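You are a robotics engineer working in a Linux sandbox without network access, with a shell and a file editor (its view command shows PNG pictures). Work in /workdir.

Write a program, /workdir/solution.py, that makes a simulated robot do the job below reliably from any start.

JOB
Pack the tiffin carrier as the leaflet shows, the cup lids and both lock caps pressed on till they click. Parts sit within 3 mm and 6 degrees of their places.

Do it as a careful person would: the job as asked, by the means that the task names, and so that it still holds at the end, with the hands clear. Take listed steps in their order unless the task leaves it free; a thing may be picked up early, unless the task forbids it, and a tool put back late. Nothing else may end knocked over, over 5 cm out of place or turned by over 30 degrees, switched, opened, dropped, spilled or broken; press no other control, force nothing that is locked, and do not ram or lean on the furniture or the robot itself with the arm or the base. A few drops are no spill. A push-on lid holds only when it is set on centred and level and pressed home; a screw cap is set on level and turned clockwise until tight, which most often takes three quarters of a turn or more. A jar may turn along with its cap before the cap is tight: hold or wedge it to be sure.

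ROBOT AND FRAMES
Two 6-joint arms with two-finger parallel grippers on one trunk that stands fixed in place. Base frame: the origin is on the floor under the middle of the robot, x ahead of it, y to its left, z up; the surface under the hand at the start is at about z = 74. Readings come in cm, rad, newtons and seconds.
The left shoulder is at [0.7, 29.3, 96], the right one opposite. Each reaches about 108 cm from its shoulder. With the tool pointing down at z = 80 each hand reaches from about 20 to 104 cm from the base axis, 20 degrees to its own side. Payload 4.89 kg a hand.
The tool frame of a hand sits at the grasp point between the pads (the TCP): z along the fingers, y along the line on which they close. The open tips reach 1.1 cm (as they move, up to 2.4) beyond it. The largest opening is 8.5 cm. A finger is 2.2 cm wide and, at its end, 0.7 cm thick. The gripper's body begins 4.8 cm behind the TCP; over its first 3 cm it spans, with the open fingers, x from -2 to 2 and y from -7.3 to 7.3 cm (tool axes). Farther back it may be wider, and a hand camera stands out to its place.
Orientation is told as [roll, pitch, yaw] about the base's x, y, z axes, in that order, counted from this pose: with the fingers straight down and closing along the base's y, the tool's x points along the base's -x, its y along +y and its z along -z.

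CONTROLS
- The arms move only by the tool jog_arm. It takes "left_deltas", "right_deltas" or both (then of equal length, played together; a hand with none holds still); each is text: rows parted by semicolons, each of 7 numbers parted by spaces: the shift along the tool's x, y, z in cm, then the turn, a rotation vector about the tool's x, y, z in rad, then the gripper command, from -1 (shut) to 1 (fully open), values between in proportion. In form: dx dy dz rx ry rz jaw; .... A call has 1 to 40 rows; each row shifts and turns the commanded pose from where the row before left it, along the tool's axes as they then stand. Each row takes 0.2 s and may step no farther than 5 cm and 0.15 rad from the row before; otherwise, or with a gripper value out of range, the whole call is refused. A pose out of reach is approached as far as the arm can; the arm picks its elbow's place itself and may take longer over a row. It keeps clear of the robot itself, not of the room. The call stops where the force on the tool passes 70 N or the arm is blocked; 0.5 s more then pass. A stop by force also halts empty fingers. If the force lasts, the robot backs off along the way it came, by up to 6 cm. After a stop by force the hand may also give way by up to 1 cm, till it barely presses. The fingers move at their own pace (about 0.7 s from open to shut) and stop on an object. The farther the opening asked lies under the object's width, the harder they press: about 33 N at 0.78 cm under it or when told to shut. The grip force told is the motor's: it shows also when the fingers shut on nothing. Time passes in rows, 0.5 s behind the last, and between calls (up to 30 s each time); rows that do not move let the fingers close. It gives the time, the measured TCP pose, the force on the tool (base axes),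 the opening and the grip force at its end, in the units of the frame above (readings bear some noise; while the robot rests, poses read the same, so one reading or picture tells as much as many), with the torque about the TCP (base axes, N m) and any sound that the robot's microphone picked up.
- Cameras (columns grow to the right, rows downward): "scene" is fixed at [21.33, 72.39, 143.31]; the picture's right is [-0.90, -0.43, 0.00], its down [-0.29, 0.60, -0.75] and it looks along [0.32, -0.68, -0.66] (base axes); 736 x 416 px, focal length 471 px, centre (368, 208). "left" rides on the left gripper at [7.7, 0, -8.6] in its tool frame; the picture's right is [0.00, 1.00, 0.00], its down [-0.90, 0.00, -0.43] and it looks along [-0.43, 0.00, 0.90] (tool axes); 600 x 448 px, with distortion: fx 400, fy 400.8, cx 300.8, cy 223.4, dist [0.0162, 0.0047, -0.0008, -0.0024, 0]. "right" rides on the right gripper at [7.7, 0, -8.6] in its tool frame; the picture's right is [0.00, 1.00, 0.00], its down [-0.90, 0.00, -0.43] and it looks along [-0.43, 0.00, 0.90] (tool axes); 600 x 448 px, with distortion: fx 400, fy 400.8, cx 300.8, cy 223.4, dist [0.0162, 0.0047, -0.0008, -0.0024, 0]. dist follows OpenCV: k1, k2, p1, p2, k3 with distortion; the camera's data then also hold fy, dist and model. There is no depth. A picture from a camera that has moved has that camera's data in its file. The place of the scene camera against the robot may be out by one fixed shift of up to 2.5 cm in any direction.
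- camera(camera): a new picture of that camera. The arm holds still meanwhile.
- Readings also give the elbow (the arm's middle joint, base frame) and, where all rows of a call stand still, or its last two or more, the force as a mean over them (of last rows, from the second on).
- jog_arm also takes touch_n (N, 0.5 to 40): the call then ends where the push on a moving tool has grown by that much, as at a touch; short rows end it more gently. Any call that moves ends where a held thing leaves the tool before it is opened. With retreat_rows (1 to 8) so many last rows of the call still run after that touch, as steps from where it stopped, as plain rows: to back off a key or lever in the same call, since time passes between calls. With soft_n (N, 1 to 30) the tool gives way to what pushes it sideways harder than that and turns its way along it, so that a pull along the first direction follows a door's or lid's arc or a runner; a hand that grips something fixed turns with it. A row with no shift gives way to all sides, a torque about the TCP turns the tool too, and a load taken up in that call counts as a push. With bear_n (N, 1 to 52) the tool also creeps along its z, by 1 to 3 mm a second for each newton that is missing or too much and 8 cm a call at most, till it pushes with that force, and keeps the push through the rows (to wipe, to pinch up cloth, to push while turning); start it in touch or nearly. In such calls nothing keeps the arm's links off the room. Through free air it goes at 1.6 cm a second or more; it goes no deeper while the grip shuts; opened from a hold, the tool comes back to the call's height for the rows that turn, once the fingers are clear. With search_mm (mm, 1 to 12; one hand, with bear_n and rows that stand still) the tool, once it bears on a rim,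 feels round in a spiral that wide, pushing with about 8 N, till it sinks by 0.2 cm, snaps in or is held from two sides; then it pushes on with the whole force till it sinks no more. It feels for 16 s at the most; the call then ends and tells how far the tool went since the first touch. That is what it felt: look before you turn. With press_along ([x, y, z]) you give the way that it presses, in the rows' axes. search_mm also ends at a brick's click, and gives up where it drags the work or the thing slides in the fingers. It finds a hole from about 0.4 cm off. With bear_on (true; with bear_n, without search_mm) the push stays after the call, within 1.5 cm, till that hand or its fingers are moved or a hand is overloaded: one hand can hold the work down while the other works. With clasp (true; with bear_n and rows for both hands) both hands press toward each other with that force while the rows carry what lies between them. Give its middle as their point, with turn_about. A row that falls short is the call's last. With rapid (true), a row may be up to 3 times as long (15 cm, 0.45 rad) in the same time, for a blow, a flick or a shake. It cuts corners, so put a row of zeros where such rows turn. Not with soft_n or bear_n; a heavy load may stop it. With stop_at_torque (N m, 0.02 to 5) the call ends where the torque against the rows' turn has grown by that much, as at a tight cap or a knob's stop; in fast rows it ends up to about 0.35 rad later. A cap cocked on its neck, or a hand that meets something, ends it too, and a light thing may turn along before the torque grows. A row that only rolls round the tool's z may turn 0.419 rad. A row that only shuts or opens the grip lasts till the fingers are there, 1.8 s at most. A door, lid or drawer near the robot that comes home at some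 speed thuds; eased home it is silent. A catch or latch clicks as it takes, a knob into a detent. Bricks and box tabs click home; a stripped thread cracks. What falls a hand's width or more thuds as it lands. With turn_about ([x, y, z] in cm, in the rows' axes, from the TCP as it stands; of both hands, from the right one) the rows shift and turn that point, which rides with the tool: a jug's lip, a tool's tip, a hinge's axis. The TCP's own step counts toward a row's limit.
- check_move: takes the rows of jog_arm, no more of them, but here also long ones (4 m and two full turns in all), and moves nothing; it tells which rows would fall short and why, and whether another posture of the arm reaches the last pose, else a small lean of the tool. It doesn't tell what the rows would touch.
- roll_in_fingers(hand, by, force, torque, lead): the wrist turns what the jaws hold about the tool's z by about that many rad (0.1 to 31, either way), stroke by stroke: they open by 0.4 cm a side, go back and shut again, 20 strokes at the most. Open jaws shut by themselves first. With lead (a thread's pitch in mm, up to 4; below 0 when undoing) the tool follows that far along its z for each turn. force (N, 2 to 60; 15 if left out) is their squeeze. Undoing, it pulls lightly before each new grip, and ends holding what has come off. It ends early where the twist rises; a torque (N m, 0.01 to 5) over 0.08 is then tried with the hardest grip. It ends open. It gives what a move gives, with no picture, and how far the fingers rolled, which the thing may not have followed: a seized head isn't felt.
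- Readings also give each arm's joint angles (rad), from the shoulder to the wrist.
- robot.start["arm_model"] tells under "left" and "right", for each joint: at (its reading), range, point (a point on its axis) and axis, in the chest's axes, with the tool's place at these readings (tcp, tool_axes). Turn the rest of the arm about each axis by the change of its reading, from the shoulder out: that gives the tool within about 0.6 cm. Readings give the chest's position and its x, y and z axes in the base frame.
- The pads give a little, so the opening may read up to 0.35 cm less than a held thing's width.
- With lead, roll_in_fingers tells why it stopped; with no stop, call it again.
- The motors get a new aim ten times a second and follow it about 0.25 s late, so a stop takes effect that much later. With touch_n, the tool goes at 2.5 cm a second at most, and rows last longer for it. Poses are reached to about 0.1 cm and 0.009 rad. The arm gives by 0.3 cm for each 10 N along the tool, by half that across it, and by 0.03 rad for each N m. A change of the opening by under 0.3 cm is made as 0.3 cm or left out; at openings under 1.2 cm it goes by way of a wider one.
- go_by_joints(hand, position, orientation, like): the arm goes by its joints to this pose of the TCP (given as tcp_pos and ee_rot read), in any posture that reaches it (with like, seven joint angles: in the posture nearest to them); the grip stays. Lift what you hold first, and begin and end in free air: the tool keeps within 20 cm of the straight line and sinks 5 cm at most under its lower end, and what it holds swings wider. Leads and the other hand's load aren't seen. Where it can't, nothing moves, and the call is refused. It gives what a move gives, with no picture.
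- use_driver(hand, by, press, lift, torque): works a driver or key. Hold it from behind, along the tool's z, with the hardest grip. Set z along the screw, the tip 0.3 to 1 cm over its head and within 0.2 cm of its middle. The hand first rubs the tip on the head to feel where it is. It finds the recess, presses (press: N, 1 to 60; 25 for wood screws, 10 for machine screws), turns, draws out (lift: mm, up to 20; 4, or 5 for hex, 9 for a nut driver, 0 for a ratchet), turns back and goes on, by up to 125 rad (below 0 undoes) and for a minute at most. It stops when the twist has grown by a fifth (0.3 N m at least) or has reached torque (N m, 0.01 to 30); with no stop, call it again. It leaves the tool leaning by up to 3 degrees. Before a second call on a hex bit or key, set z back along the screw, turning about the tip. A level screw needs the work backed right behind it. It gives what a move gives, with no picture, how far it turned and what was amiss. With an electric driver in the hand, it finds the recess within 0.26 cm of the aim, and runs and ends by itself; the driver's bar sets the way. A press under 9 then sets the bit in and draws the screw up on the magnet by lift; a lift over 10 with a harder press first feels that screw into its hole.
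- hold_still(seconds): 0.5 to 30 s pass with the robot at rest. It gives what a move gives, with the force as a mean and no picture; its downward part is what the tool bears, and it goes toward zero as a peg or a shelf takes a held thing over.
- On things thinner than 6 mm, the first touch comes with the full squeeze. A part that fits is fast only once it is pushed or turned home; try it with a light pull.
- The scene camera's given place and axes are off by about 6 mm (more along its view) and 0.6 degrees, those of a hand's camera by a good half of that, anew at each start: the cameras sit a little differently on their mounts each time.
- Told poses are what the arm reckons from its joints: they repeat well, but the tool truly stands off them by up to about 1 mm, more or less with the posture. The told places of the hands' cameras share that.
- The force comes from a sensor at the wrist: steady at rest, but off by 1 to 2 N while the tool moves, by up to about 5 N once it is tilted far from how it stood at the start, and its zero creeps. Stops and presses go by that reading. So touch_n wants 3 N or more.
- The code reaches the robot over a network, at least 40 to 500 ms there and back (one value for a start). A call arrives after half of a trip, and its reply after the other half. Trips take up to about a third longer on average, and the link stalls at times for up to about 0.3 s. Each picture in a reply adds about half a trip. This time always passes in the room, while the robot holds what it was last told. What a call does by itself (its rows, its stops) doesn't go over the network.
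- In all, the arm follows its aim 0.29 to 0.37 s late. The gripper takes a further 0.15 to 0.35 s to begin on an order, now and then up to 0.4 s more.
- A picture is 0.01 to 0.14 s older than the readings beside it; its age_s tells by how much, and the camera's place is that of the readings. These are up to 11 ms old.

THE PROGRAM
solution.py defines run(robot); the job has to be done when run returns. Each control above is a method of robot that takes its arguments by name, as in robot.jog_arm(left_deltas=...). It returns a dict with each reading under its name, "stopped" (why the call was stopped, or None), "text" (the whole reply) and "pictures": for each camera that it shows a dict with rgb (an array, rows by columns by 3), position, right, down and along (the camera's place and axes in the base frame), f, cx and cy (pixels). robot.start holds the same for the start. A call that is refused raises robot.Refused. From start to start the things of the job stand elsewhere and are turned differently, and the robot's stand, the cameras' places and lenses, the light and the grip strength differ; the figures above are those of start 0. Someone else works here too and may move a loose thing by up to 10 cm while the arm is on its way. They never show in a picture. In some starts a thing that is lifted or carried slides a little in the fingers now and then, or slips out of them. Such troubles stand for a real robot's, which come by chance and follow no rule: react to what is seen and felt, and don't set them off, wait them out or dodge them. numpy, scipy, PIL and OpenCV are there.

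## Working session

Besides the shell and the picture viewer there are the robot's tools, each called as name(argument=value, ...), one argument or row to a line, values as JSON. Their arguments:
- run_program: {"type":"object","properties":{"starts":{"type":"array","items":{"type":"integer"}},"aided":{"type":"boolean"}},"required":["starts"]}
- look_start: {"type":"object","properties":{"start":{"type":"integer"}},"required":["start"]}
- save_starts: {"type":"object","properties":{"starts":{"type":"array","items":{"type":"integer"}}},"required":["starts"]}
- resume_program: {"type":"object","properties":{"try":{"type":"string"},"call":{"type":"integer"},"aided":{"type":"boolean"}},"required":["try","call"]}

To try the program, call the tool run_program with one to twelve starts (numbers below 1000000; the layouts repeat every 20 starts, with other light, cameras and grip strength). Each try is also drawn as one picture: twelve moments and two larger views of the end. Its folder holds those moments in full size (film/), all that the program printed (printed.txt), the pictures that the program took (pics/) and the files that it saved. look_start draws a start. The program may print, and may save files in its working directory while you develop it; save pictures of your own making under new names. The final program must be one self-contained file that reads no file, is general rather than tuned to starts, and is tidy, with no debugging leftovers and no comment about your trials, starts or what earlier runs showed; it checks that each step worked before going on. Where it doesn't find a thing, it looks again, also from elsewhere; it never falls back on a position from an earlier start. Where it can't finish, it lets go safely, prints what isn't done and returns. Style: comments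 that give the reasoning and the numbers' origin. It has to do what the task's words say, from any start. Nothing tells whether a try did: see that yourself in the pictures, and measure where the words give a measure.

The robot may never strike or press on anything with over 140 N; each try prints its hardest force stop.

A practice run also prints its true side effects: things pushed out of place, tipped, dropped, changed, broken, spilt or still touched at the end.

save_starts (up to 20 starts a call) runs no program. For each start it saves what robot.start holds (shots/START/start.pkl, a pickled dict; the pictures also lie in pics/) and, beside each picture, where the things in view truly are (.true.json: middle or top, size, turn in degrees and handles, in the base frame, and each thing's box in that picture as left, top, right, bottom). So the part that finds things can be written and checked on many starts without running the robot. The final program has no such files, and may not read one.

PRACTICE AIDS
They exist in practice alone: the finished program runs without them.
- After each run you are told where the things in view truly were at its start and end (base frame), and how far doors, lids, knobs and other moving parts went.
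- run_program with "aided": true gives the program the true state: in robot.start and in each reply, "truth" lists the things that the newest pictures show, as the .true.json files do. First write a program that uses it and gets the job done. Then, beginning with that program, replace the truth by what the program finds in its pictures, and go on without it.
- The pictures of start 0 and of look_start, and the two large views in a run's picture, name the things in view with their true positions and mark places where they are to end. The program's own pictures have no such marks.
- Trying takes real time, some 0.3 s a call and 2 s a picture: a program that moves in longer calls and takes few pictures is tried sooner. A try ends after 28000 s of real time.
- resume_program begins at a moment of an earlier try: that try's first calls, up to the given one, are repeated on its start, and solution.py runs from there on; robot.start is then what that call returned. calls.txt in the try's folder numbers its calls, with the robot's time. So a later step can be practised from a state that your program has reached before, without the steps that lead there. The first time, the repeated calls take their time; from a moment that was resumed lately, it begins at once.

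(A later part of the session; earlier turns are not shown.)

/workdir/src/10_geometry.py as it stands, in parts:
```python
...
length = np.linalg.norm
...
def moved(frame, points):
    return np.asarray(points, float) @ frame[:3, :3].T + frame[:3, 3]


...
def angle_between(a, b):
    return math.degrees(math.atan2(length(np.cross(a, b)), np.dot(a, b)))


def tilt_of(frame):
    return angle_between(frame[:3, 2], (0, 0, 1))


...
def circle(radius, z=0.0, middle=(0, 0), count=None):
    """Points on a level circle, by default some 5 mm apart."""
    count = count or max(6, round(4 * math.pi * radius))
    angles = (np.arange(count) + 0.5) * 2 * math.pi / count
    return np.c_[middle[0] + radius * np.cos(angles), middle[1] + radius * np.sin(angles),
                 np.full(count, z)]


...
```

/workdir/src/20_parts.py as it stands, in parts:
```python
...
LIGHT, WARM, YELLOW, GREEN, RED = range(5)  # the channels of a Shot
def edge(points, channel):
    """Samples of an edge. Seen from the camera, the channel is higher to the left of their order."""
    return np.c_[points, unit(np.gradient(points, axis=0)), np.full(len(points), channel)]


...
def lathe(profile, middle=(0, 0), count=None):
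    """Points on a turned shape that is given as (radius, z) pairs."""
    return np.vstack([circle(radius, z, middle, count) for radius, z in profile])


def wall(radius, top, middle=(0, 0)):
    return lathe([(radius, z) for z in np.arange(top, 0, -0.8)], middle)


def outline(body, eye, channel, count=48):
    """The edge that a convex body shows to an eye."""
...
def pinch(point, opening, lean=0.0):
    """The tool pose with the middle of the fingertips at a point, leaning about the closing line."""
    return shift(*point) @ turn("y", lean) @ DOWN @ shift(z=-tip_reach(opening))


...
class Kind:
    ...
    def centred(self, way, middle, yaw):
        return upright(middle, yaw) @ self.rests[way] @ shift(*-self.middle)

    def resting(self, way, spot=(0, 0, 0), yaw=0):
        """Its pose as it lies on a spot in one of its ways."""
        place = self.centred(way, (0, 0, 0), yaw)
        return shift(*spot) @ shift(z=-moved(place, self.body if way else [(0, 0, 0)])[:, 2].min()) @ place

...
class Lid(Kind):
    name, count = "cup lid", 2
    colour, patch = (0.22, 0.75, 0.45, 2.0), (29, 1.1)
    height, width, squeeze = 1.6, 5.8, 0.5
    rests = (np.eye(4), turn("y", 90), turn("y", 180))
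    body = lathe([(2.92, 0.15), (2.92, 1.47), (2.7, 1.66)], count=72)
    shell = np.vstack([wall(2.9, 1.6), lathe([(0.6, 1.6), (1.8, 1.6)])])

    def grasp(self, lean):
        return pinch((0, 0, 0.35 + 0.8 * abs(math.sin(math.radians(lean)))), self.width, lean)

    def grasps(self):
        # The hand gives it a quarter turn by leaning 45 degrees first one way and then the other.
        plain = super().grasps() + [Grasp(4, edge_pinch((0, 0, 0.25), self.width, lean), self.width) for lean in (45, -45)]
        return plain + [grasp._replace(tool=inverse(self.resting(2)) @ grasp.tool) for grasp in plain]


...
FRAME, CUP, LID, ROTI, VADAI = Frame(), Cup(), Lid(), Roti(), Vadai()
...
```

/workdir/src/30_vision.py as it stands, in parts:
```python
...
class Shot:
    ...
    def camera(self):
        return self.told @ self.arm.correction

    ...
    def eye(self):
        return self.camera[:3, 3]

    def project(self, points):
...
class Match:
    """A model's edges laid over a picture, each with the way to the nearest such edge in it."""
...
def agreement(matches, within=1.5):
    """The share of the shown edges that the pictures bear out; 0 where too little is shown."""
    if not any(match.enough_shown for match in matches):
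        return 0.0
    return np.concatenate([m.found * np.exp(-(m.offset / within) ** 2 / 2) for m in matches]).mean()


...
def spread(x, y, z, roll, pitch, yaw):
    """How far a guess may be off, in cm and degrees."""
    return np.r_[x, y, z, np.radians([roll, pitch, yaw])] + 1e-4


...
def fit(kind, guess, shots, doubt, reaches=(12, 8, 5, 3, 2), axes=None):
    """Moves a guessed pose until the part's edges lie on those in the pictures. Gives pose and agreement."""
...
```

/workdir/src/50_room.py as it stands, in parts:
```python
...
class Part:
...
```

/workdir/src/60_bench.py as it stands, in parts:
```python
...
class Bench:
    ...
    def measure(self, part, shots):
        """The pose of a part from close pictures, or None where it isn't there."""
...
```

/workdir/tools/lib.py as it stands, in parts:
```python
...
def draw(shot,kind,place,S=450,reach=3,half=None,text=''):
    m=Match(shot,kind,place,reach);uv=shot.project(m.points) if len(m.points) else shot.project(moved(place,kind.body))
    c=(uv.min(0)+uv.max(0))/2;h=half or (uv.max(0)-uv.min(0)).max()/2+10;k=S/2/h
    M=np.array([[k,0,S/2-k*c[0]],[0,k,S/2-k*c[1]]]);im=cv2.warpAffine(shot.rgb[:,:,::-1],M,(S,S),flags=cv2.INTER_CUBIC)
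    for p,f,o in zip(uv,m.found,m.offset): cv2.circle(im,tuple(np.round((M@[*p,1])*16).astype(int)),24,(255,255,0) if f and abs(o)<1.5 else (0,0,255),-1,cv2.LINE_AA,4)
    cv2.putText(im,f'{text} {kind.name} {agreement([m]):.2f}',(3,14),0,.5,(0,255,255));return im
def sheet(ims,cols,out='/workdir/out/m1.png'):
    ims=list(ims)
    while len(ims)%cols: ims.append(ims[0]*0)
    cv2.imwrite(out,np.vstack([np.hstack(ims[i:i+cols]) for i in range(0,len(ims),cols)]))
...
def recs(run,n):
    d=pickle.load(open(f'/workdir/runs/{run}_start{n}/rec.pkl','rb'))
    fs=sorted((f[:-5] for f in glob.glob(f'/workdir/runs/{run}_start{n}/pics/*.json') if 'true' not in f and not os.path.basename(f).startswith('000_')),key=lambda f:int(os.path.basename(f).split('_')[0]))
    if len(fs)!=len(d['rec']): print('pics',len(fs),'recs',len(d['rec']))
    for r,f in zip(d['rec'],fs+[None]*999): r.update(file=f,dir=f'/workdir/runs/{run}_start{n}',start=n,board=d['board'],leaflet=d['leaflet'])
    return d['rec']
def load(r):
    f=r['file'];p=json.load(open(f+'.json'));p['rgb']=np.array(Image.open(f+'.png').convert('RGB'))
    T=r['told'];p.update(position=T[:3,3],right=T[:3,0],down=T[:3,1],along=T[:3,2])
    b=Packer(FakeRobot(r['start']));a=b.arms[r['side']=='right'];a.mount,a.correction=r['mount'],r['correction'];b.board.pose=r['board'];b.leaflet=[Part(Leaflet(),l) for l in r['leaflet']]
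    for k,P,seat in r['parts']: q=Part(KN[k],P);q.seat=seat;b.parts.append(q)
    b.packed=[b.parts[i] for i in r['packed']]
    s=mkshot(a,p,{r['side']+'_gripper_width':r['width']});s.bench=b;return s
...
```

```bash
cd /workdir && cat dev/trace.py; cat mk.sh; cat lg.sh; ls tools dev runs; cat tools/lib.py; cat tools/ov.py; cat tools/route.py; cat tools/t_plan.py
```

```text
# ---- dev tail
import pickle,time,traceback
np.set_printoptions(suppress=True,precision=2,linewidth=200)
REC=[];LOGF=open('log.txt','w');STATE=dict(n=0,t=0,truth=[])
def log(*a): print(f"[{STATE['n']} {STATE['t']:.0f}s]",*a,file=LOGF,flush=True)
class Proxy:
    def __init__(s,r): s._r=r;s.start=r.start;s.Refused=r.Refused
    def __getattr__(s,name):
        f=getattr(s._r,name)
        def g(**k):
            STATE['n']+=1;r=f(**k);STATE['t']=r.get('t',STATE['t'])
            if name=='camera': STATE['truth']=r.get('truth') or [];STATE['cam']=STATE['n']
            side='left' if 'left_deltas' in k else 'right'
            if r.get('stopped') or r.get('heard') or 'bear_n' in k: log('   jog',{a:b for a,b in k.items() if a in('touch_n','bear_n')},str(r.get('stopped'))[:90],r.get('heard'),'tcp',r.get(side+'_tcp_pos'),'F',r.get(side+'_contact_force'),'w',r.get(side+'_gripper_width'))
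            return r
        return g
TN={'frame':'frame','green tier':'green','cream tier':'cream','pink tier':'pink','dhal cup':'dhal','cup lid':'lid','roti parcel':'roti','vadai':'vadai','cover':'cover','handle':'handle','lock cap':'cap'}
def terr(kind,P):
    m=moved(P,kind.middle) if kind is not FRAME else moved(P,(0,0,9.45));c=[t for t in STATE['truth'] if TN[kind.name] in t['name']]
    if not c: return ''
    t=min(c,key=lambda t:length(m-t['centre']));return f"err{m-t['centre']} tilt {tilt_of(P):.0f}/{t['tilt']}"+(f" dyaw {(yaw_of(P)-t['yaw']+45)%90-45:.1f}" if kind.spin==180 else '')
def vec(T): v=untwist(T);return f"{v[:3]}{np.round(np.degrees(v[3:]),1)}"
_shoot=Arm.shoot
def shoot(self):
    s=_shoot(self);b=STATE['b']
    REC.append(dict(n=STATE['cam'],side=self.side,told=s.told,mount=self.mount.copy(),correction=self.correction,width=self.reading('gripper_width'),load=self.load and self.load.kind.name,hold=self.hold,truth=STATE['truth'],
      parts=[(p.kind.name,p.pose,p.seat) for p in b.parts],packed=[b.parts.index(p) for p in b.packed],where=[f.name for f in traceback.extract_stack()][-6:-1]))
    return s
Arm.shoot=shoot
def wrap(cls,name,before=None,after=None):
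    f=getattr(cls,name)
    def g(self,*a,**k):
        x=before(self,*a,**k) if before else None
        try: r=f(self,*a,**k)
        except Setback as e: log('  !',name,e);raise
        if after: after(self,r,x,*a,**k)
        return r
    setattr(cls,name,g)
_agree=agreement
def agreement(m,within=1.5): STATE['score']=_agree(m,within);STATE['share']=sum(len(x.points) for x in m);return STATE['score']
wrap(Packer,'attempt',lambda s,k,seat: log('ATTEMPT',k.name,seat[:3,3]))
wrap(Packer,'carry',lambda s,p: log(' carry',p.arm.side,f'cost {p.cost:.1f} g{p.grasp.cost:.1f} pick {p.pick.cost:.1f}/{p.pick.opening:.2f} put {p.put.cost:.1f}/{p.put.opening:.2f} lean {angle_between(p.pick.tool[:3,2],(0,0,-1)):.0f},{angle_between(p.put.tool[:3,2],(0,0,-1)):.0f}','to',(p.put.tool@inverse(p.grasp.tool))[:3,3]))
wrap(Packer,'pick',None,lambda s,r,x,p: log('  picked w',p.arm.reading('gripper_width'),'gf',p.arm.reading('gripper_force')))
wrap(Packer,'check_hold',lambda s,a:a.hold,lambda s,r,x,a: log('  hold',vec(pose(position=-(x@shift(*a.load.kind.middle))[:3,3])@a.hold@inverse(x)@pose(position=(x@shift(*a.load.kind.middle))[:3,3])),'sc %.2f'%_agree([Match(Shot0(r),a.load.kind,r.tool@a.hold,3)]),'was',terr(a.load.kind,r.tool@x),'now',terr(a.load.kind,r.tool@a.hold)))
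def Shot0(s):
    import copy;c=copy.copy(s);c.load=None;return c
wrap(Packer,'fit_carrier',lambda s,*a:s.frame.pose,lambda s,r,x,*a: log('  carrier','sc %.2f n %d'%(STATE['score'],STATE['share']),'d',s.frame.pose[:3,3]-x[:3,3],'%.1f'%(yaw_of(s.frame.pose)-yaw_of(x)),terr(FRAME,s.frame.pose)))
wrap(Packer,'measure',None,lambda s,r,x,p,shots: log('  measure',p.kind.name,None if r is None else f'{moved(r,p.kind.middle)} sc {_agree([Match(q,p.kind,r,3) for q in shots]):.2f} tilt {tilt_of(r):.0f} '+terr(p.kind,r)))
wrap(Packer,'sits',None,lambda s,r,x,p,seat: log('  sits',r,moved(inverse(s.frame.pose),p.middle)-moved(seat,p.kind.middle)))
wrap(Arm,'feel_to',None,lambda s,r,x,*a: r and log('   left %.2f'%r))
wrap(Packer,'search',lambda s,k,*a: s.missing(k) and log(' search',k.name))
wrap(Arm,'holds',None,lambda s,r,x,k: (k.soft or not r) and log('   holds',r,'asked %.2f'%s.opening,s.reading('gripper_width'),s.reading('gripper_force')))
for _n in('press','unload','put_down','find_carrier','plan_relay'): wrap(Packer,_n,lambda s,*a,_n=_n: log(' ',_n))
_init=Packer.__init__
def init(self,robot): STATE['b']=self;_init(self,robot)
Packer.__init__=init
_run=run
def run(robot):
    t0=time.time()
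    try: _run(Proxy(robot))
    finally:
        b=STATE['b'];pickle.dump(dict(rec=REC,board=b.board.pose,leaflet=[l.pose for l in b.leaflet]),open('rec.pkl','wb'));log('real',round(time.time()-t0))
#!/bin/sh
cd /workdir; cat src/*.py $1 > solution.py; python -c "compile(open('solution.py').read(),'s','exec')"; python -m pyflakes solution.py 2>/dev/null | head
#!/bin/sh
# lg.sh run start from to
awk -v a=$3 -v b=$4 '{n=substr($1,2)+0} n>=a && n<=b' /workdir/runs/$1_start$2/log.txt | sed -e 's/the force on the tool changed by as much as was asked; the *c* *o*/touch /' -e "s/jog {'touch_n': 4.0} stopped in //" -e 's/ hand)//' -e 's/  */ /g' -e 's/\[ /[/g' -e 's/ \]/]/g' -e 's/ None tcp/ tcp/' -e 's/the commanded pose is now the measured one//' | cut -c1-${5:-170}
dev:
looks.py
survey.py
trace.py

runs:
002_start0
003_start0
004_start0
005_start0
006_start0
007_start0
008_start0
009_start0
010_start1
010_start2
010_start3
010_start4
011_start11
011_start13
011_start16
011_start17
011_start19
011_start5
011_start8
011_start9
012_start0
012_start13
012_start2
012_start3
012_start5
012_start8
013_start0
013_start1
013_start13
013_start2
013_start5
013_start8
014_start13
015_start13
016_start13
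017_start13
018_start0
018_start13
018_start3
018_start8
019_start0
019_start11
019_start16
019_start3
019_start4
019_start5
019_start8
019_start9

tools:
ba.py
chk.py
colstat.py
crop.py
dump.py
e1.py
e2.py
e3.py
e4.py
e5.py
e6.py
e7.py
e8.py
explib.py
g1.py
g2.py
g3.py
g4.py
lib.py
mont.py
mosaic.py
ov.py
plan_view.py
route.py
t1.py
t10.py
t11.py
t12.py
t13.py
t14.py
t15.py
t2.py
t3.py
t4.py
t5.py
t6.py
t7.py
t8.py
t9.py
t_detect.py
t_map.py
t_plan.py
t_plan2.py
vis0.py
import sys,glob,pickle,time,os
import numpy as np, cv2
np.set_printoptions(suppress=True,precision=2,linewidth=200)
for _f in sorted(glob.glob('/workdir/src/*.py')): exec(compile(open(_f).read(),_f,'exec'))
class FakeRobot:
    def __init__(s,n): s.start=pickle.load(open(f'/workdir/shots/{n%20}/start.pkl','rb'))
def mkshot(arm,picture,reply):
    arm.reply=reply;arm.aim=told_camera(picture)@inverse(arm.mount);s=Shot(picture,arm);s.rgb=picture['rgb'];return s
def survey_of(n):
    f=glob.glob(f'/workdir/runs/01[01]_start{n}/survey.pkl')[0];r=FakeRobot(n);arms={h:Arm(r,h) for h in('left','right')}
    return arms,[mkshot(arms[d['side']],d['picture'],d['reply']) for d in pickle.load(open(f,'rb'))]
def draw(shot,kind,place,S=450,reach=3,half=None,text=''):
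    m=Match(shot,kind,place,reach);uv=shot.project(m.points) if len(m.points) else shot.project(moved(place,kind.body))
    c=(uv.min(0)+uv.max(0))/2;h=half or (uv.max(0)-uv.min(0)).max()/2+10;k=S/2/h
    M=np.array([[k,0,S/2-k*c[0]],[0,k,S/2-k*c[1]]]);im=cv2.warpAffine(shot.rgb[:,:,::-1],M,(S,S),flags=cv2.INTER_CUBIC)
    for p,f,o in zip(uv,m.found,m.offset): cv2.circle(im,tuple(np.round((M@[*p,1])*16).astype(int)),24,(255,255,0) if f and abs(o)<1.5 else (0,0,255),-1,cv2.LINE_AA,4)
    cv2.putText(im,f'{text} {kind.name} {agreement([m]):.2f}',(3,14),0,.5,(0,255,255));return im
def sheet(ims,cols,out='/workdir/out/m1.png'):
    ims=list(ims)
    while len(ims)%cols: ims.append(ims[0]*0)
    cv2.imwrite(out,np.vstack([np.hstack(ims[i:i+cols]) for i in range(0,len(ims),cols)]))
TN={'frame':'frame','green tier':'green','cream tier':'cream','pink tier':'pink','dhal cup':'dhal','cup lid':'lid','roti parcel':'roti','vadai':'vadai','cover':'cover','handle':'handle','lock cap':'cap'}
_he=pickle.load(open('/workdir/out/he2.pkl','rb'));_r0=FakeRobot(0);ARMS0={h:Arm(_r0,h) for h in('left','right')}
for _h in ARMS0:
    ARMS0[_h].correction=twist(_he[_h]);ARMS0[_h].mount=pose(Rotation.from_euler('ZXY',[90,-25.52,0],degrees=True).as_matrix(),[7.71,0,-8.58])
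def old(f):
    f=glob.glob(f'/workdir/runs/00*_start0/{f}.pkl')[-1];d=pickle.load(open(f,'rb'))
    h=d.get('hand') or ('left' if any(k in f for k in ('cream','green','cups','roti')) else 'right')
    return mkshot(ARMS0[h],d,d.get('reply') if 'hand' in d else {h+'_gripper_width':8.53})
def looks_of(n,run='012'):
    d=pickle.load(open(glob.glob(f'/workdir/runs/{run}_start{n}/looks.pkl')[0],'rb'));r=FakeRobot(n);arms={h:Arm(r,h) for h in('left','right')}
    for h,(m,c) in d['arms'].items(): arms[h].mount,arms[h].correction=m,c
    K={k.name:k for k in KINDS}
    for l in d['looks']:
        l['kind']=K[l['kind']];l['truth']=[t for s in l['shots'] for t in (s['truth'] or [])];l['shots']=[mkshot(arms[s['side']],s['picture'],s['reply']) for s in l['shots']]
    return d
import json
from PIL import Image
KN={k.name:k for k in KINDS}
def recs(run,n):
    d=pickle.load(open(f'/workdir/runs/{run}_start{n}/rec.pkl','rb'))
    fs=sorted((f[:-5] for f in glob.glob(f'/workdir/runs/{run}_start{n}/pics/*.json') if 'true' not in f and not os.path.basename(f).startswith('000_')),key=lambda f:int(os.path.basename(f).split('_')[0]))
    if len(fs)!=len(d['rec']): print('pics',len(fs),'recs',len(d['rec']))
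    for r,f in zip(d['rec'],fs+[None]*999): r.update(file=f,dir=f'/workdir/runs/{run}_start{n}',start=n,board=d['board'],leaflet=d['leaflet'])
    return d['rec']
def load(r):
    f=r['file'];p=json.load(open(f+'.json'));p['rgb']=np.array(Image.open(f+'.png').convert('RGB'))
    T=r['told'];p.update(position=T[:3,3],right=T[:3,0],down=T[:3,1],along=T[:3,2])
    b=Packer(FakeRobot(r['start']));a=b.arms[r['side']=='right'];a.mount,a.correction=r['mount'],r['correction'];b.board.pose=r['board'];b.leaflet=[Part(Leaflet(),l) for l in r['leaflet']]
    for k,P,seat in r['parts']: q=Part(KN[k],P);q.seat=seat;b.parts.append(q)
    b.packed=[b.parts[i] for i in r['packed']]
    s=mkshot(a,p,{r['side']+'_gripper_width':r['width']});s.bench=b;return s
def overlay(shot,items,reach=3,text=''):
    im=shot.rgb[:,:,::-1].copy();t=text
    for kind,place in items:
        m=Match(shot,kind,place,reach);t+=f' {agreement([m]):.2f}'
        if len(m.points):
            for p,f,o in zip(shot.project(m.points),m.found,m.offset): cv2.circle(im,tuple(np.round(p*16).astype(int)),24,(255,255,0) if f and abs(o)<1.5 else (0,0,255),-1,cv2.LINE_AA,4)
    cv2.putText(im,t,(3,18),0,.6,(0,255,255),2);return im
# ov.py run:start:call ...   overlays of load and carrier (and all parts with 'a')
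exec(open('/workdir/tools/lib.py').read())
ims=[]
for a in sys.argv[1:]:
    run,n,c,*f=a.split(':');r=min(recs(run,int(n)),key=lambda r:abs(r['n']-int(c)));s=load(r);b=s.bench;items=[]
    if r['load']:
        k=KN[r['load']];P=s.tool@r['hold'];im=overlay(s,[(k,P)],text=f"{n}:{r['n']}");s.rgb=im[:,:,::-1];s.hide(moved(P,k.body))
    if f: items=[(p.kind,p.pose) for p in b.parts if p.seat is None and Match(s,p.kind,p.pose,3).enough_shown]
    elif b.packed:
        C=Carrier(b.packed);items=[(C,fit(C,b.frame.pose,[s],spread(0.15,0.15,0,0,0,0.7))[0])]
    ims.append(overlay(s,items,text='               ' if r['load'] else f"{n}:{r['n']}"))
sheet(ims,3)
# route.py run start callA callB : the route between two pictures, with its gaps
exec(open('/workdir/tools/lib.py').read())
R=recs(sys.argv[1],int(sys.argv[2]));a,b=[min(R,key=lambda r:abs(r['n']-int(c))) for c in sys.argv[3:5]]
sa,sb=load(a),load(b);B=sa.bench;arm=sa.arm;arm.opening=8.53
room=B.room(arm);start,goal=arm.aim,sb.tool
print('ends',room.gaps(np.array([start,goal])),posture(arm.side,np.array([start,goal]))[:3])
for h in (None,86.9,90.4,93.9,97.4,101,104.4,108,111.4):
    rt=[goal] if h is None else [room.lifted(start,h),room.lifted(goal,h),goal]
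    T=np.vstack([glide(arm.side,p,q,1.5) for p,q in zip([start]+rt,rt)]);g=room.gaps(T);sp,ro,_,_=posture(arm.side,T)
    print(h,len(T),'mingap %.2f'%g.min(),'cost %.0f'%(len(T)+10*(np.maximum(0,2-g)**2).sum()),'span %.1f roll %.2f'%(sp.max(),abs(ro).max()),reachable(arm.side,T).all())
    if len(sys.argv)>5: print(np.round(g,1))
exec(open('/workdir/tools/lib.py').read())
import json
def bench_of(n):
    f=f'/workdir/out/map_{n}.pkl';b=Packer(FakeRobot(n));K={k.name:k for k in KINDS}
    if not os.path.exists(f):
        arms,shots=survey_of(n);b.map_out(shots,(*TIERS, FRAME, COVER, LID, CUP, ROTI, VADAI, HANDLE, CAP))
        pickle.dump((b.board.pose,b.leaflet[0].pose,[(p.kind.name,p.pose) for p in b.parts]),open(f,'wb'))
    bp,lp,ps=pickle.load(open(f,'rb'));b.board.pose=bp;b.leaflet=[Part(Leaflet(),lp)];b.parts=[]
    for k,P in ps:
        k=K[k]
        if tilt_of(P)<8 or k is CAP: P=k.levelled(P);P[2,3]=75 if (abs(moved(inverse(bp),P[:3,3])[:2])<(17,44)).all() else 74
        b.parts.append(Part(k,P))
    b.packed=b.loose(FRAME);b.frame.seat=np.eye(4);return b
if __name__=='__main__':
  for n in [int(a) for a in sys.argv[1:]]:
    b=bench_of(n);t0=time.time();o=[]
    for kind,seats in STEPS:
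        for seat in seats:
            if not b.loose(kind): o.append(TN[kind.name]+':none');continue
            goal=b.goal(kind,seat) if kind is not LID else b.frame.pose@seat
            p=b.plan(b.arms,b.loose(kind),goal);s=''
            if p.cost>TOO_HARD:
                try:
                    r=b.plan_relay(p.part,goal);p.part.pose=r.put.tool@inverse(r.grasp.tool);s=f'RELAY({p.cost:.0f};{r.arm.side[0]}{r.cost:.1f})';p=b.plan(b.arms,[p.part],goal)
                except Setback: s='FAIL'
            b.carrier_seen_by=p.arm;p.part.pose=goal;p.part.seat=seat
            if kind in(LID,CAP):
                top=p.part.middle+(0,0,.8 if kind is LID else 1.05);st=[b.press_stance(a,p.part,top,2. if kind is LID else 0,b.rise(kind,goal) if kind is LID else 2) for a in b.arms];st=min(st,key=lambda s:s.cost);s+=f'[{st.cost:.1f}/{angle_between(st.tool[:3,2],(0,0,-1)) if st.tool is not None else -1:.0f}]'
            b.packed.append(p.part);o.append(f'{TN[kind.name]}:{p.arm.side[0]}{p.cost:.1f}{s}')
    print(n,b.frame.pose[:2,3],round(yaw_of(b.frame.pose)),' '.join(o),f'{time.time()-t0:.0f}s',flush=True)
```

```bash
cd /workdir && cat tools/t15.py; cat tools/crop.py; ./lg.sh 019 11 130 260 150 | head -60
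```

```text
exec(open('/workdir/tools/lib.py').read())
def sight(k,s,P,sl):
    near,sc=fit(k,P,[s],spread(0.1,0.1,0,0,0,1),(5,3,2))
    closing=s.tool[:3,1];pads=upright(moved(s.tool,(0,moved(inverse(s.tool)@P,k.middle)[1],tip_reach(k.width)-0.8)),math.degrees(math.atan2(-closing[0],closing[1])))
    gs=[raised(pads@turn('y',sw)@inverse(pads)@P,-d) for d,sw in itertools.product((0,0.5,1.0),(0,-sl[4],sl[4]))]
    far,fs=best_fit(k,gs,[s],spread(*sl),3,(24,14,8,5,3,2),pads);return near,sc,far,fs
ims=[]
for n in (0,3,8,13):
    prev=None
    for r in recs('018',n):
        if r['load']=='vadai' and 'check_hold' in r['where'] and not (prev and prev['load']):
            k=VADAI;s=load(r);P0=s.tool@r['hold'];m=moved(P0,k.middle);t=min((t for t in r['truth'] if 'vadai' in t['name']),key=lambda t:length(m-t['centre']))
            o=f"{n} {r['n']} true dz {t['centre'][2]-m[2]:+.2f} tilt {t['tilt']} "
            for sl in ((0.02,0.05,1,1,8,1),(0.02,0.05,1,0,0,0)):
                near,sc,far,fs=sight(k,s,P0,sl);df=moved(far,k.middle)-m
                o+=f"| {sc:.2f} {fs:.2f} lat {length(df[:2]):.2f} dz {df[2]:+.2f} t {angle_between(far[:3,2],P0[:3,2]):.0f} "
            print(o);ims.append(draw(s,k,P0,S=300,half=110,text=f"{n} {r['n']}"))
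        prev=r
sheet(ims[:12],6)
# crop.py kind half run:start:call ...  zoomed crops round the nearest part of that kind in the carrier / nearest to the picture's middle
exec(open('/workdir/tools/lib.py').read())
k=KN[sys.argv[1]];half=float(sys.argv[2]);ims=[]
for a in sys.argv[3:]:
    run,n,c=a.split(':');R=recs(run,int(n));r=min(R,key=lambda r:abs(r['n']-int(c)));s=load(r)
    ms=[p.middle for p in s.bench.parts if p.kind is k];m=min(ms,key=lambda m:length(m-s.tool[:3,3]));uv=s.project(m[None])[0]
    S=400;q=S/2/half;M=np.array([[q,0,S/2-q*uv[0]],[0,q,S/2-q*uv[1]]]);im=cv2.warpAffine(s.rgb[:,:,::-1],M,(S,S),flags=cv2.INTER_CUBIC)
    cv2.putText(im,f"{n}:{r['n']} lean {angle_between(s.tool[:3,2],(0,0,-1)):.0f}",(3,16),0,.55,(0,255,255),2);ims.append(im)
sheet(ims,4)
[131 353s] measure cup lid [53.34 38.27 75.78] sc 0.93 tilt 0 err[0.04 0.07 -0.02] tilt 0/0
[131 353s] carry left cost 3.6 g0.0 pick 0.5/7.20 put 3.1/6.70 lean 0,0 to [73.1 -4.08 78.88]
[138 372s] picked w 5.8 gf 20.2
[139 376s] jog {} stopped in row 14 (left: the held thing left the tool; the commanded pose is now the thud tcp [57.0, 30.3, 99.64] F [-0.5, -0.1, -1.
[142 381s] ! carry the cup lid slipped out of the fingers
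[142 381s] ! attempt the cup lid slipped out of the fingers
[142 381s] ATTEMPT cup lid [0. -3.29 3.8]
[142 381s] find_carrier
[146 391s] carrier sc 0.92 n 208 d [0.01 -0. -0.06] 0.0 err[0.08 0.1 0.07] tilt 0/0 dyaw 0.8
[150 400s] measure cup lid None
[150 400s] search cup lid
[154 406s] ! attempt the cup lid was not where it was expected
[154 406s] ATTEMPT cup lid [0. -3.29 3.8]
[154 406s] find_carrier
[158 415s] carrier sc 0.91 n 208 d [0.04 0.02 0.01] -0.0 err[0.11 0.12 0.09] tilt 0/0 dyaw 0.8
[162 424s] measure cup lid [60.73 28.32 75.2] sc 0.70 tilt 6 err[0.23 0.12 -0.6] tilt 6/180
[162 424s] plan_relay
[162 424s] ! plan_relay no hand can bring the cup lid to its place
[162 424s] ! attempt no hand can bring the cup lid to its place
[162 424s] ATTEMPT cup lid [0. -3.29 3.8]
[162 424s] find_carrier
[167 455s] carrier sc 0.94 n 208 d [-0.13 -0.05 0.04] -0.2 err[-0.01 0.07 0.12] tilt 0/0 dyaw 0.6
[171 466s] measure cup lid [48.49 -1.96 75.52] sc 0.93 tilt 15 err[-0.01 -0.06 0.02] tilt 15/15
[171 466s] carry right cost 4.0 g0.0 pick 0.9/7.20 put 3.1/6.70 lean 15,0 to [73.02 -4.12 78.87]
[178 485s] picked w 5.8 gf 20.7
[180 491s] hold [0. 0.01 -0.09][-0. -0. 0.] sc 0.78 was err[-0.04 -0.08 -0.09] tilt 0/1 now err[-0.05 -0.07 0.01] tilt 0/1
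[180 491s] carrier sc 0.92 n 80 d [-0.01 -0.01 0.] 0.0 err[-0.02 0.06 0.12] tilt 0/0 dyaw 0.6
[182 494s] hold [-0. -0.01 0.02][0. -0. -0.] sc 0.79 was err[-0.1 -0.05 0.06] tilt 0/1 now err[-0.09 -0.06 0.04] tilt 0/1
[182 494s] carrier sc 0.93 n 67 d [-0.03 0.01 -0.] -0.0 err[-0.05 0.07 0.12] tilt 0/0 dyaw 0.6
[184 501s] row 21 (right: touch tcp [73.04, -4.04, 81.05] F [0.3, -0.3, 2.4] w 5.8
[184 501s] left 0.37
[191 514s] measure cup lid [73. -4.05 79.65] sc 0.83 tilt 0 err[0. 0.05 -0.05] tilt 0/0
[191 514s] carrier sc 0.90 n 168 d [0.02 0.03 -0.01] 0.0 err[-0.03 0.1 0.11] tilt 0/0 dyaw 0.6
[191 514s] sits True [0.12 -0.04 -0.01]
[191 514s] press
[195 527s] row 11 (right: touch tcp [73.03, -3.99, 82.87] F [0.1, -0.3, 1.5] w 1.97
[195 527s] left 0.71
[196 529s] jog {'bear_n': 14} None tcp [73.07, -4.01, 82.84] F [-1.3, -0.6, 12.6] w 1.97
[197 531s] jog {'bear_n': 24} None snap tcp [73.08, -4.01, 82.72] F [-5.5, -2.9, 24.2] w 2.03
[202 540s] ATTEMPT cup lid [0. 3.29 3.8]
[207 556s] measure cup lid [60.76 28.24 75.06] sc 0.63 tilt 0 err[0.26 0.04 -0.74] tilt 0/180
[207 556s] plan_relay
[207 556s] ! plan_relay no hand can bring the cup lid to its place
[207 556s] ! attempt no hand can bring the cup lid to its place
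[207 556s] ATTEMPT cup lid [0. 3.29 3.8]
[211 580s] measure cup lid [60.75 28.27 75.21] sc 0.68 tilt 6 err[0.25 0.07 -0.59] tilt 6/180
[211 580s] plan_relay
[211 580s] ! plan_relay no hand can bring the cup lid to its place
[211 580s] ! attempt no hand can bring the cup lid to its place
[211 580s] ATTEMPT cup lid [0. 3.29 3.8]
[215 606s] measure cup lid [60.79 28.24 75.2] sc 0.69 tilt 17 err[0.29 0.04 -0.6] tilt 17/180
[215 606s] plan_relay
[215 606s] ! plan_relay no hand can bring the cup lid to its place
[215 606s] ! attempt no hand can bring the cup lid to its place
[215 606s] ATTEMPT cup lid [0. 3.29 3.8]
[219 632s] measure cup lid [60.77 28.26 75.04] sc 0.61 tilt 0 err[0.27 0.06 -0.76] tilt 0/180
[219 632s] plan_relay
[219 632s] ! plan_relay no hand can bring the cup lid to its place
[219 632s] ! attempt no hand can bring the cup lid to its place
[219 632s] ATTEMPT cup lid [0. 3.29 3.8]
```

```bash
cd /workdir && cat > tools/t16.py <<'EOF'
exec(open('/workdir/tools/lib.py').read())
R=recs('019',11);ims=[];ims2=[]
for r in R:
    if r['n'] in (160,162,205,207,209,211,129,131):
        s=load(r);ts=[t for t in r['truth'] if 'lid' in t['name']]
        t=min(ts,key=lambda t:length(np.array(t['centre'])-(s.eye+19*s.camera[:3,2])))
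        P=LID.centred(2 if t['tilt']>90 else 0,t['centre'],0)
        ims.append(draw(s,LID,P,S=400,half=90,text=f"{r['n']}"))
        uv=s.project(np.array([t['centre']]))[0];k=200/90;M=np.array([[k,0,200-k*uv[0]],[0,k,200-k*uv[1]]])
        w=s.channels[WARM];ims2.append(cv2.cvtColor(cv2.warpAffine(np.clip(w*12+40,0,255).astype(np.uint8),M,(400,400)),cv2.COLOR_GRAY2BGR))
print(len(ims))
sheet(ims[:4]+ims2[:4]+ims[4:8],4)
EOF
python tools/t16.py
```

```text
8
```

View /workdir/out/m1.png

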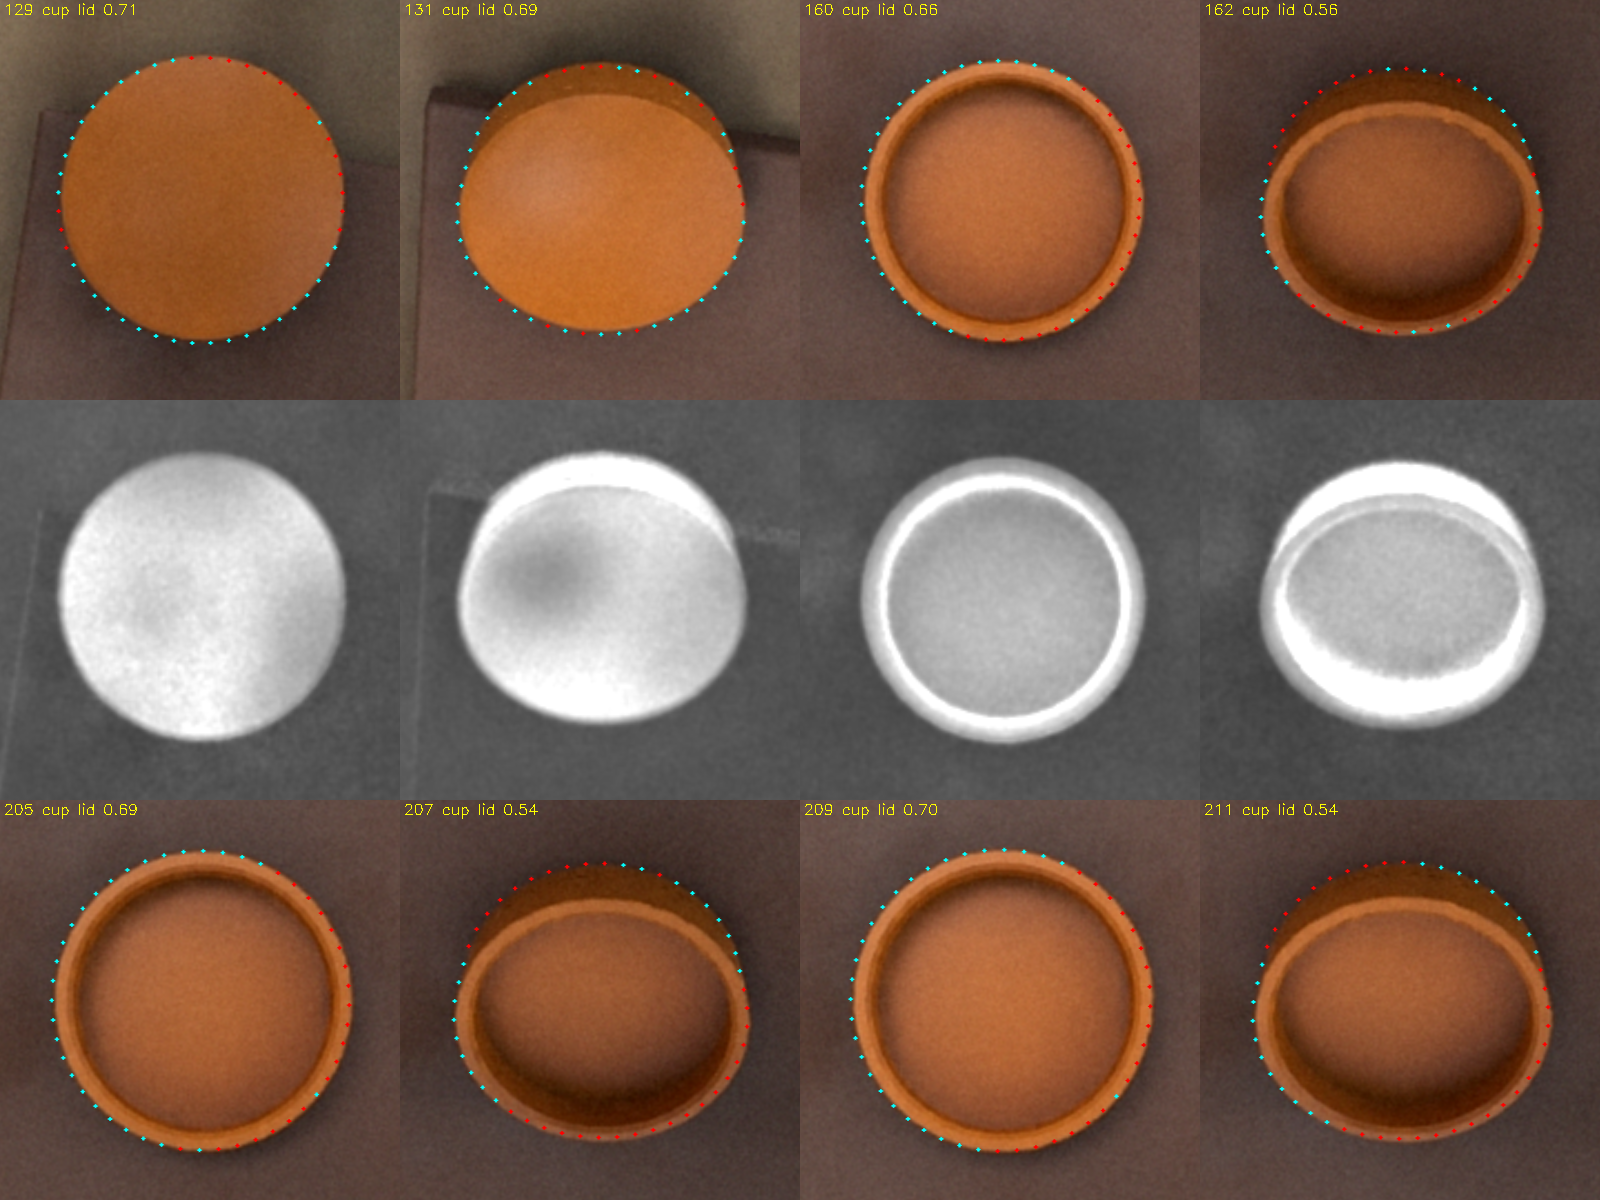

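```bash
cd /workdir && python - <<'EOF'
import re
p='src/20_parts.py';s=open(p).read()
s=s.replace('''    shell = np.vstack([wall(2.9, 1.6), lathe([(0.6, 1.6), (1.8, 1.6)])])

    def grasp(self, lean):
        return pinch((0, 0, 0.35''','''    shell = np.vstack([wall(2.9, 1.6), lathe([(0.6, 1.6), (1.8, 1.6)])])
    mouth = edge(circle(2.63, count=48)[::-1], WARM)

    def edges(self, eye):
        # From below, the inner wall shows in a deeper orange than the rim.
        inner_wall = (eye[2] < 0) & (self.mouth[:, :2] @ eye[:2] < 2.63 ** 2)
        return np.vstack([outline(self.body, eye, WARM), self.mouth[inner_wall]])

    def grasp(self, lean):
        return pinch((0, 0, 0.35''')
open(p,'w').write(s)
EOF
cat > tools/t17.py <<'EOF'
exec(open('/workdir/tools/lib.py').read())
ims=[]
for run,n in [('019',11),('019',16),('019',8),('019',3),('019',0),('018',13)]:
    R=recs(run,n)
    for a,b in zip(R,R[1:]):
        if 'view_twice' in a['where'] and 'view_twice' in b['where'] and 'find' in a['where'] and 'find' in b['where'] and b['n']-a['n']<4 and a['side']==b['side']:
            sa,sb=load(a),load(b)
            if angle_between(sa.camera[:3,2],(0,0,-1))>20: continue
            ts=[t for t in a['truth'] if 'lid' in t['name']]
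            if not ts: continue
            t=min(ts,key=lambda t:length(np.array(t['centre'])-(sa.eye+19*sa.camera[:3,2])))
            if length(np.array(t['centre'])-(sa.eye+19*sa.camera[:3,2]))>3.2: continue
            c=np.array(t['centre']);o=f"{run}/{n} {a['n']} tilt {t['tilt']:3d} "
            for start in (0,2):
                part=Part(LID,LID.centred(start,c+(0.3,-0.2,0.1),0));P=sa.bench.measure(part,[sa,sb])
                if P is None: o+='| None ';continue
                o+=f"| {moved(P,LID.middle)-c} t{tilt_of(P):.0f} sc {agreement([Match(s,LID,P,3) for s in (sa,sb)]):.2f}"
            Q=P if P[2,2]<0 else P@LID.resting(2)
            Q,sc=fit(LID,Q,[sa,sb],spread(.1,.1,.1,1,1,0),(3,2));o+=f' hollow {sc:.2f}'
            print(o)
            if t['tilt']>90 and len(ims)<4: ims+=[draw(s,LID,Q,S=400,half=90) for s in (sa,sb)]
sheet(ims,4)
EOF
python tools/t17.py
```

```text
019/11 129 tilt   0 | [ 0.04  0.07 -0.02] t0 sc 0.94| [ 0.04  0.07 -0.02] t0 sc 0.94 hollow 0.56
019/11 160 tilt 180 | [0.01 0.06 0.15] t180 sc 0.73| [0.   0.06 0.15] t180 sc 0.71 hollow 0.71
019/11 169 tilt  15 | [-0.02 -0.06  0.03] t15 sc 0.93| [-0.01 -0.05  0.03] t15 sc 0.93 hollow 0.61
019/11 189 tilt   0 | [ 0.01  0.05 -0.05] t0 sc 0.82| [ 0.01  0.05 -0.05] t0 sc 0.82 hollow 0.46
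019/11 205 tilt 180 | [ 0.06  0.08 -0.26] t180 sc 0.64| [0.   0.05 0.18] t0 sc 0.94 hollow 0.70
019/11 209 tilt 180 | [ 0.26  0.08 -0.76] t0 sc 0.63| [0.   0.05 0.17] t0 sc 0.94 hollow 0.71
019/11 213 tilt 180 | [0.03 0.06 0.12] t180 sc 0.70| [0.   0.05 0.16] t0 sc 0.93 hollow 0.69
019/11 217 tilt 180 | [0.03 0.06 0.16] t180 sc 0.72| [0.01 0.05 0.18] t0 sc 0.95 hollow 0.73
019/11 221 tilt 180 | [ 0.27  0.07 -0.76] t0 sc 0.62| [0.01 0.05 0.17] t0 sc 0.94 hollow 0.70
019/11 225 tilt 180 | [0.02 0.05 0.14] t180 sc 0.71| [0.01 0.04 0.16] t0 sc 0.93 hollow 0.70
019/11 229 tilt 180 | [ 0.25  0.05 -0.6 ] t6 sc 0.68| [-0.    0.04  0.16] t0 sc 0.93 hollow 0.69
019/11 233 tilt 180 | [-0.   0.1  0. ] t172 sc 0.69| [0.   0.05 0.21] t0 sc 0.95 hollow 0.71
019/11 237 tilt 180 | [-0.01  0.06 -0.05] t172 sc 0.70| [0.01 0.04 0.15] t0 sc 0.93 hollow 0.71
019/11 241 tilt 180 | [0.02 0.04 0.14] t180 sc 0.72| [-0.    0.04  0.18] t0 sc 0.95 hollow 0.72
019/16 130 tilt  17 | [ 0.04 -0.01 -0.12] t17 sc 0.93| [ 0.02  0.   -0.06] t19 sc 0.93 hollow 0.68
019/16 165 tilt   0 | [ 0.01 -0.02 -0.04] t0 sc 0.94| [ 0.01 -0.02 -0.04] t0 sc 0.94 hollow 0.55
019/16 187 tilt   0 | [-0.04 -0.02 -0.04] t0 sc 0.87| [-0.04 -0.02 -0.05] t0 sc 0.87 hollow 0.52
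019/8 133 tilt   0 | [0.11 0.18 0.1 ] t0 sc 0.95| [0.11 0.18 0.1 ] t0 sc 0.96 hollow 0.56
019/8 172 tilt  12 | [ 0.06  0.02 -0.06] t13 sc 0.93| [ 0.05  0.02 -0.06] t13 sc 0.94 hollow 0.62Traceback (most recent call last):
  File "/workdir/tools/t17.py", line 18, in <module>
    Q=P if P[2,2]<0 else P@LID.resting(2)
           ~^^^^^
TypeError: 'NoneType' object is not subscriptable
```

```bash
cd /workdir && cat > tools/t18.py <<'EOF'
exec(open('/workdir/tools/lib.py').read())
R={r['n']:r for r in recs('019',11)};ims=[]
S=[(load(R[a]),load(R[a+2]),R[a]) for a in (160,205,209)]
for rad in (2.5,2.55,2.6,2.65,2.7):
  o=f'{rad} '
  for z in (-0.1,0,0.1,0.2):
    Lid.mouth=edge(circle(rad,z,count=48)[::-1],WARM);sc=[]
    for sa,sb,a in S:
        c=np.array([t for t in a['truth'] if 'lid' in t['name'] and t['tilt']>90][0]['centre'])
        P,s=fit(LID,LID.centred(2,c+(0,0.05,0.15),0),[sa,sb],spread(.3,.3,.3,0,0,0),(3,2,2));sc.append(s)
    o+=f'| {np.mean(sc):.2f} {moved(P,LID.middle)-c}'
  print(o)
Lid.mouth=edge(circle(2.63,0,count=48)[::-1],WARM)
sa,sb,a=S[1];c=np.array([t for t in a['truth'] if 'lid' in t['name'] and t['tilt']>90][0]['centre'])
P,s=fit(LID,LID.centred(2,c+(0,0.05,0.15),0),[sa,sb],spread(.3,.3,.3,0,0,0),(3,2,2))
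for s in (sa,sb):
    ims.append(draw(s,LID,P,S=600,half=80));w=s.channels[WARM];s.rgb=cv2.cvtColor(np.clip(w*7+20,0,255).astype(np.uint8),cv2.COLOR_GRAY2BGR);ims.append(draw(s,LID,P,S=600,half=80))
sheet(ims,2)
EOF
python tools/t18.py
```

```text
2.5 | 0.83 [0.01 0.06 0.19]| 0.82 [-0.    0.05  0.19]| 0.80 [-0.    0.06  0.2 ]| 0.81 [-0.01  0.06  0.19]
2.55 | 0.83 [0.01 0.05 0.15]| 0.85 [0.01 0.06 0.16]| 0.86 [0.01 0.06 0.19]| 0.88 [0.01 0.06 0.17]
2.6 | 0.76 [0.01 0.05 0.19]| 0.78 [0.02 0.05 0.13]| 0.82 [0.01 0.05 0.15]| 0.84 [0.02 0.06 0.15]
2.65 | 0.69 [-0.    0.05  0.2 ]| 0.69 [-0.    0.05  0.18]| 0.71 [0.   0.05 0.16]| 0.75 [0.01 0.05 0.17]
2.7 | 0.66 [-0.    0.05  0.19]| 0.64 [-0.    0.05  0.22]| 0.63 [-0.    0.05  0.18]| 0.65 [-0.    0.05  0.18]
```

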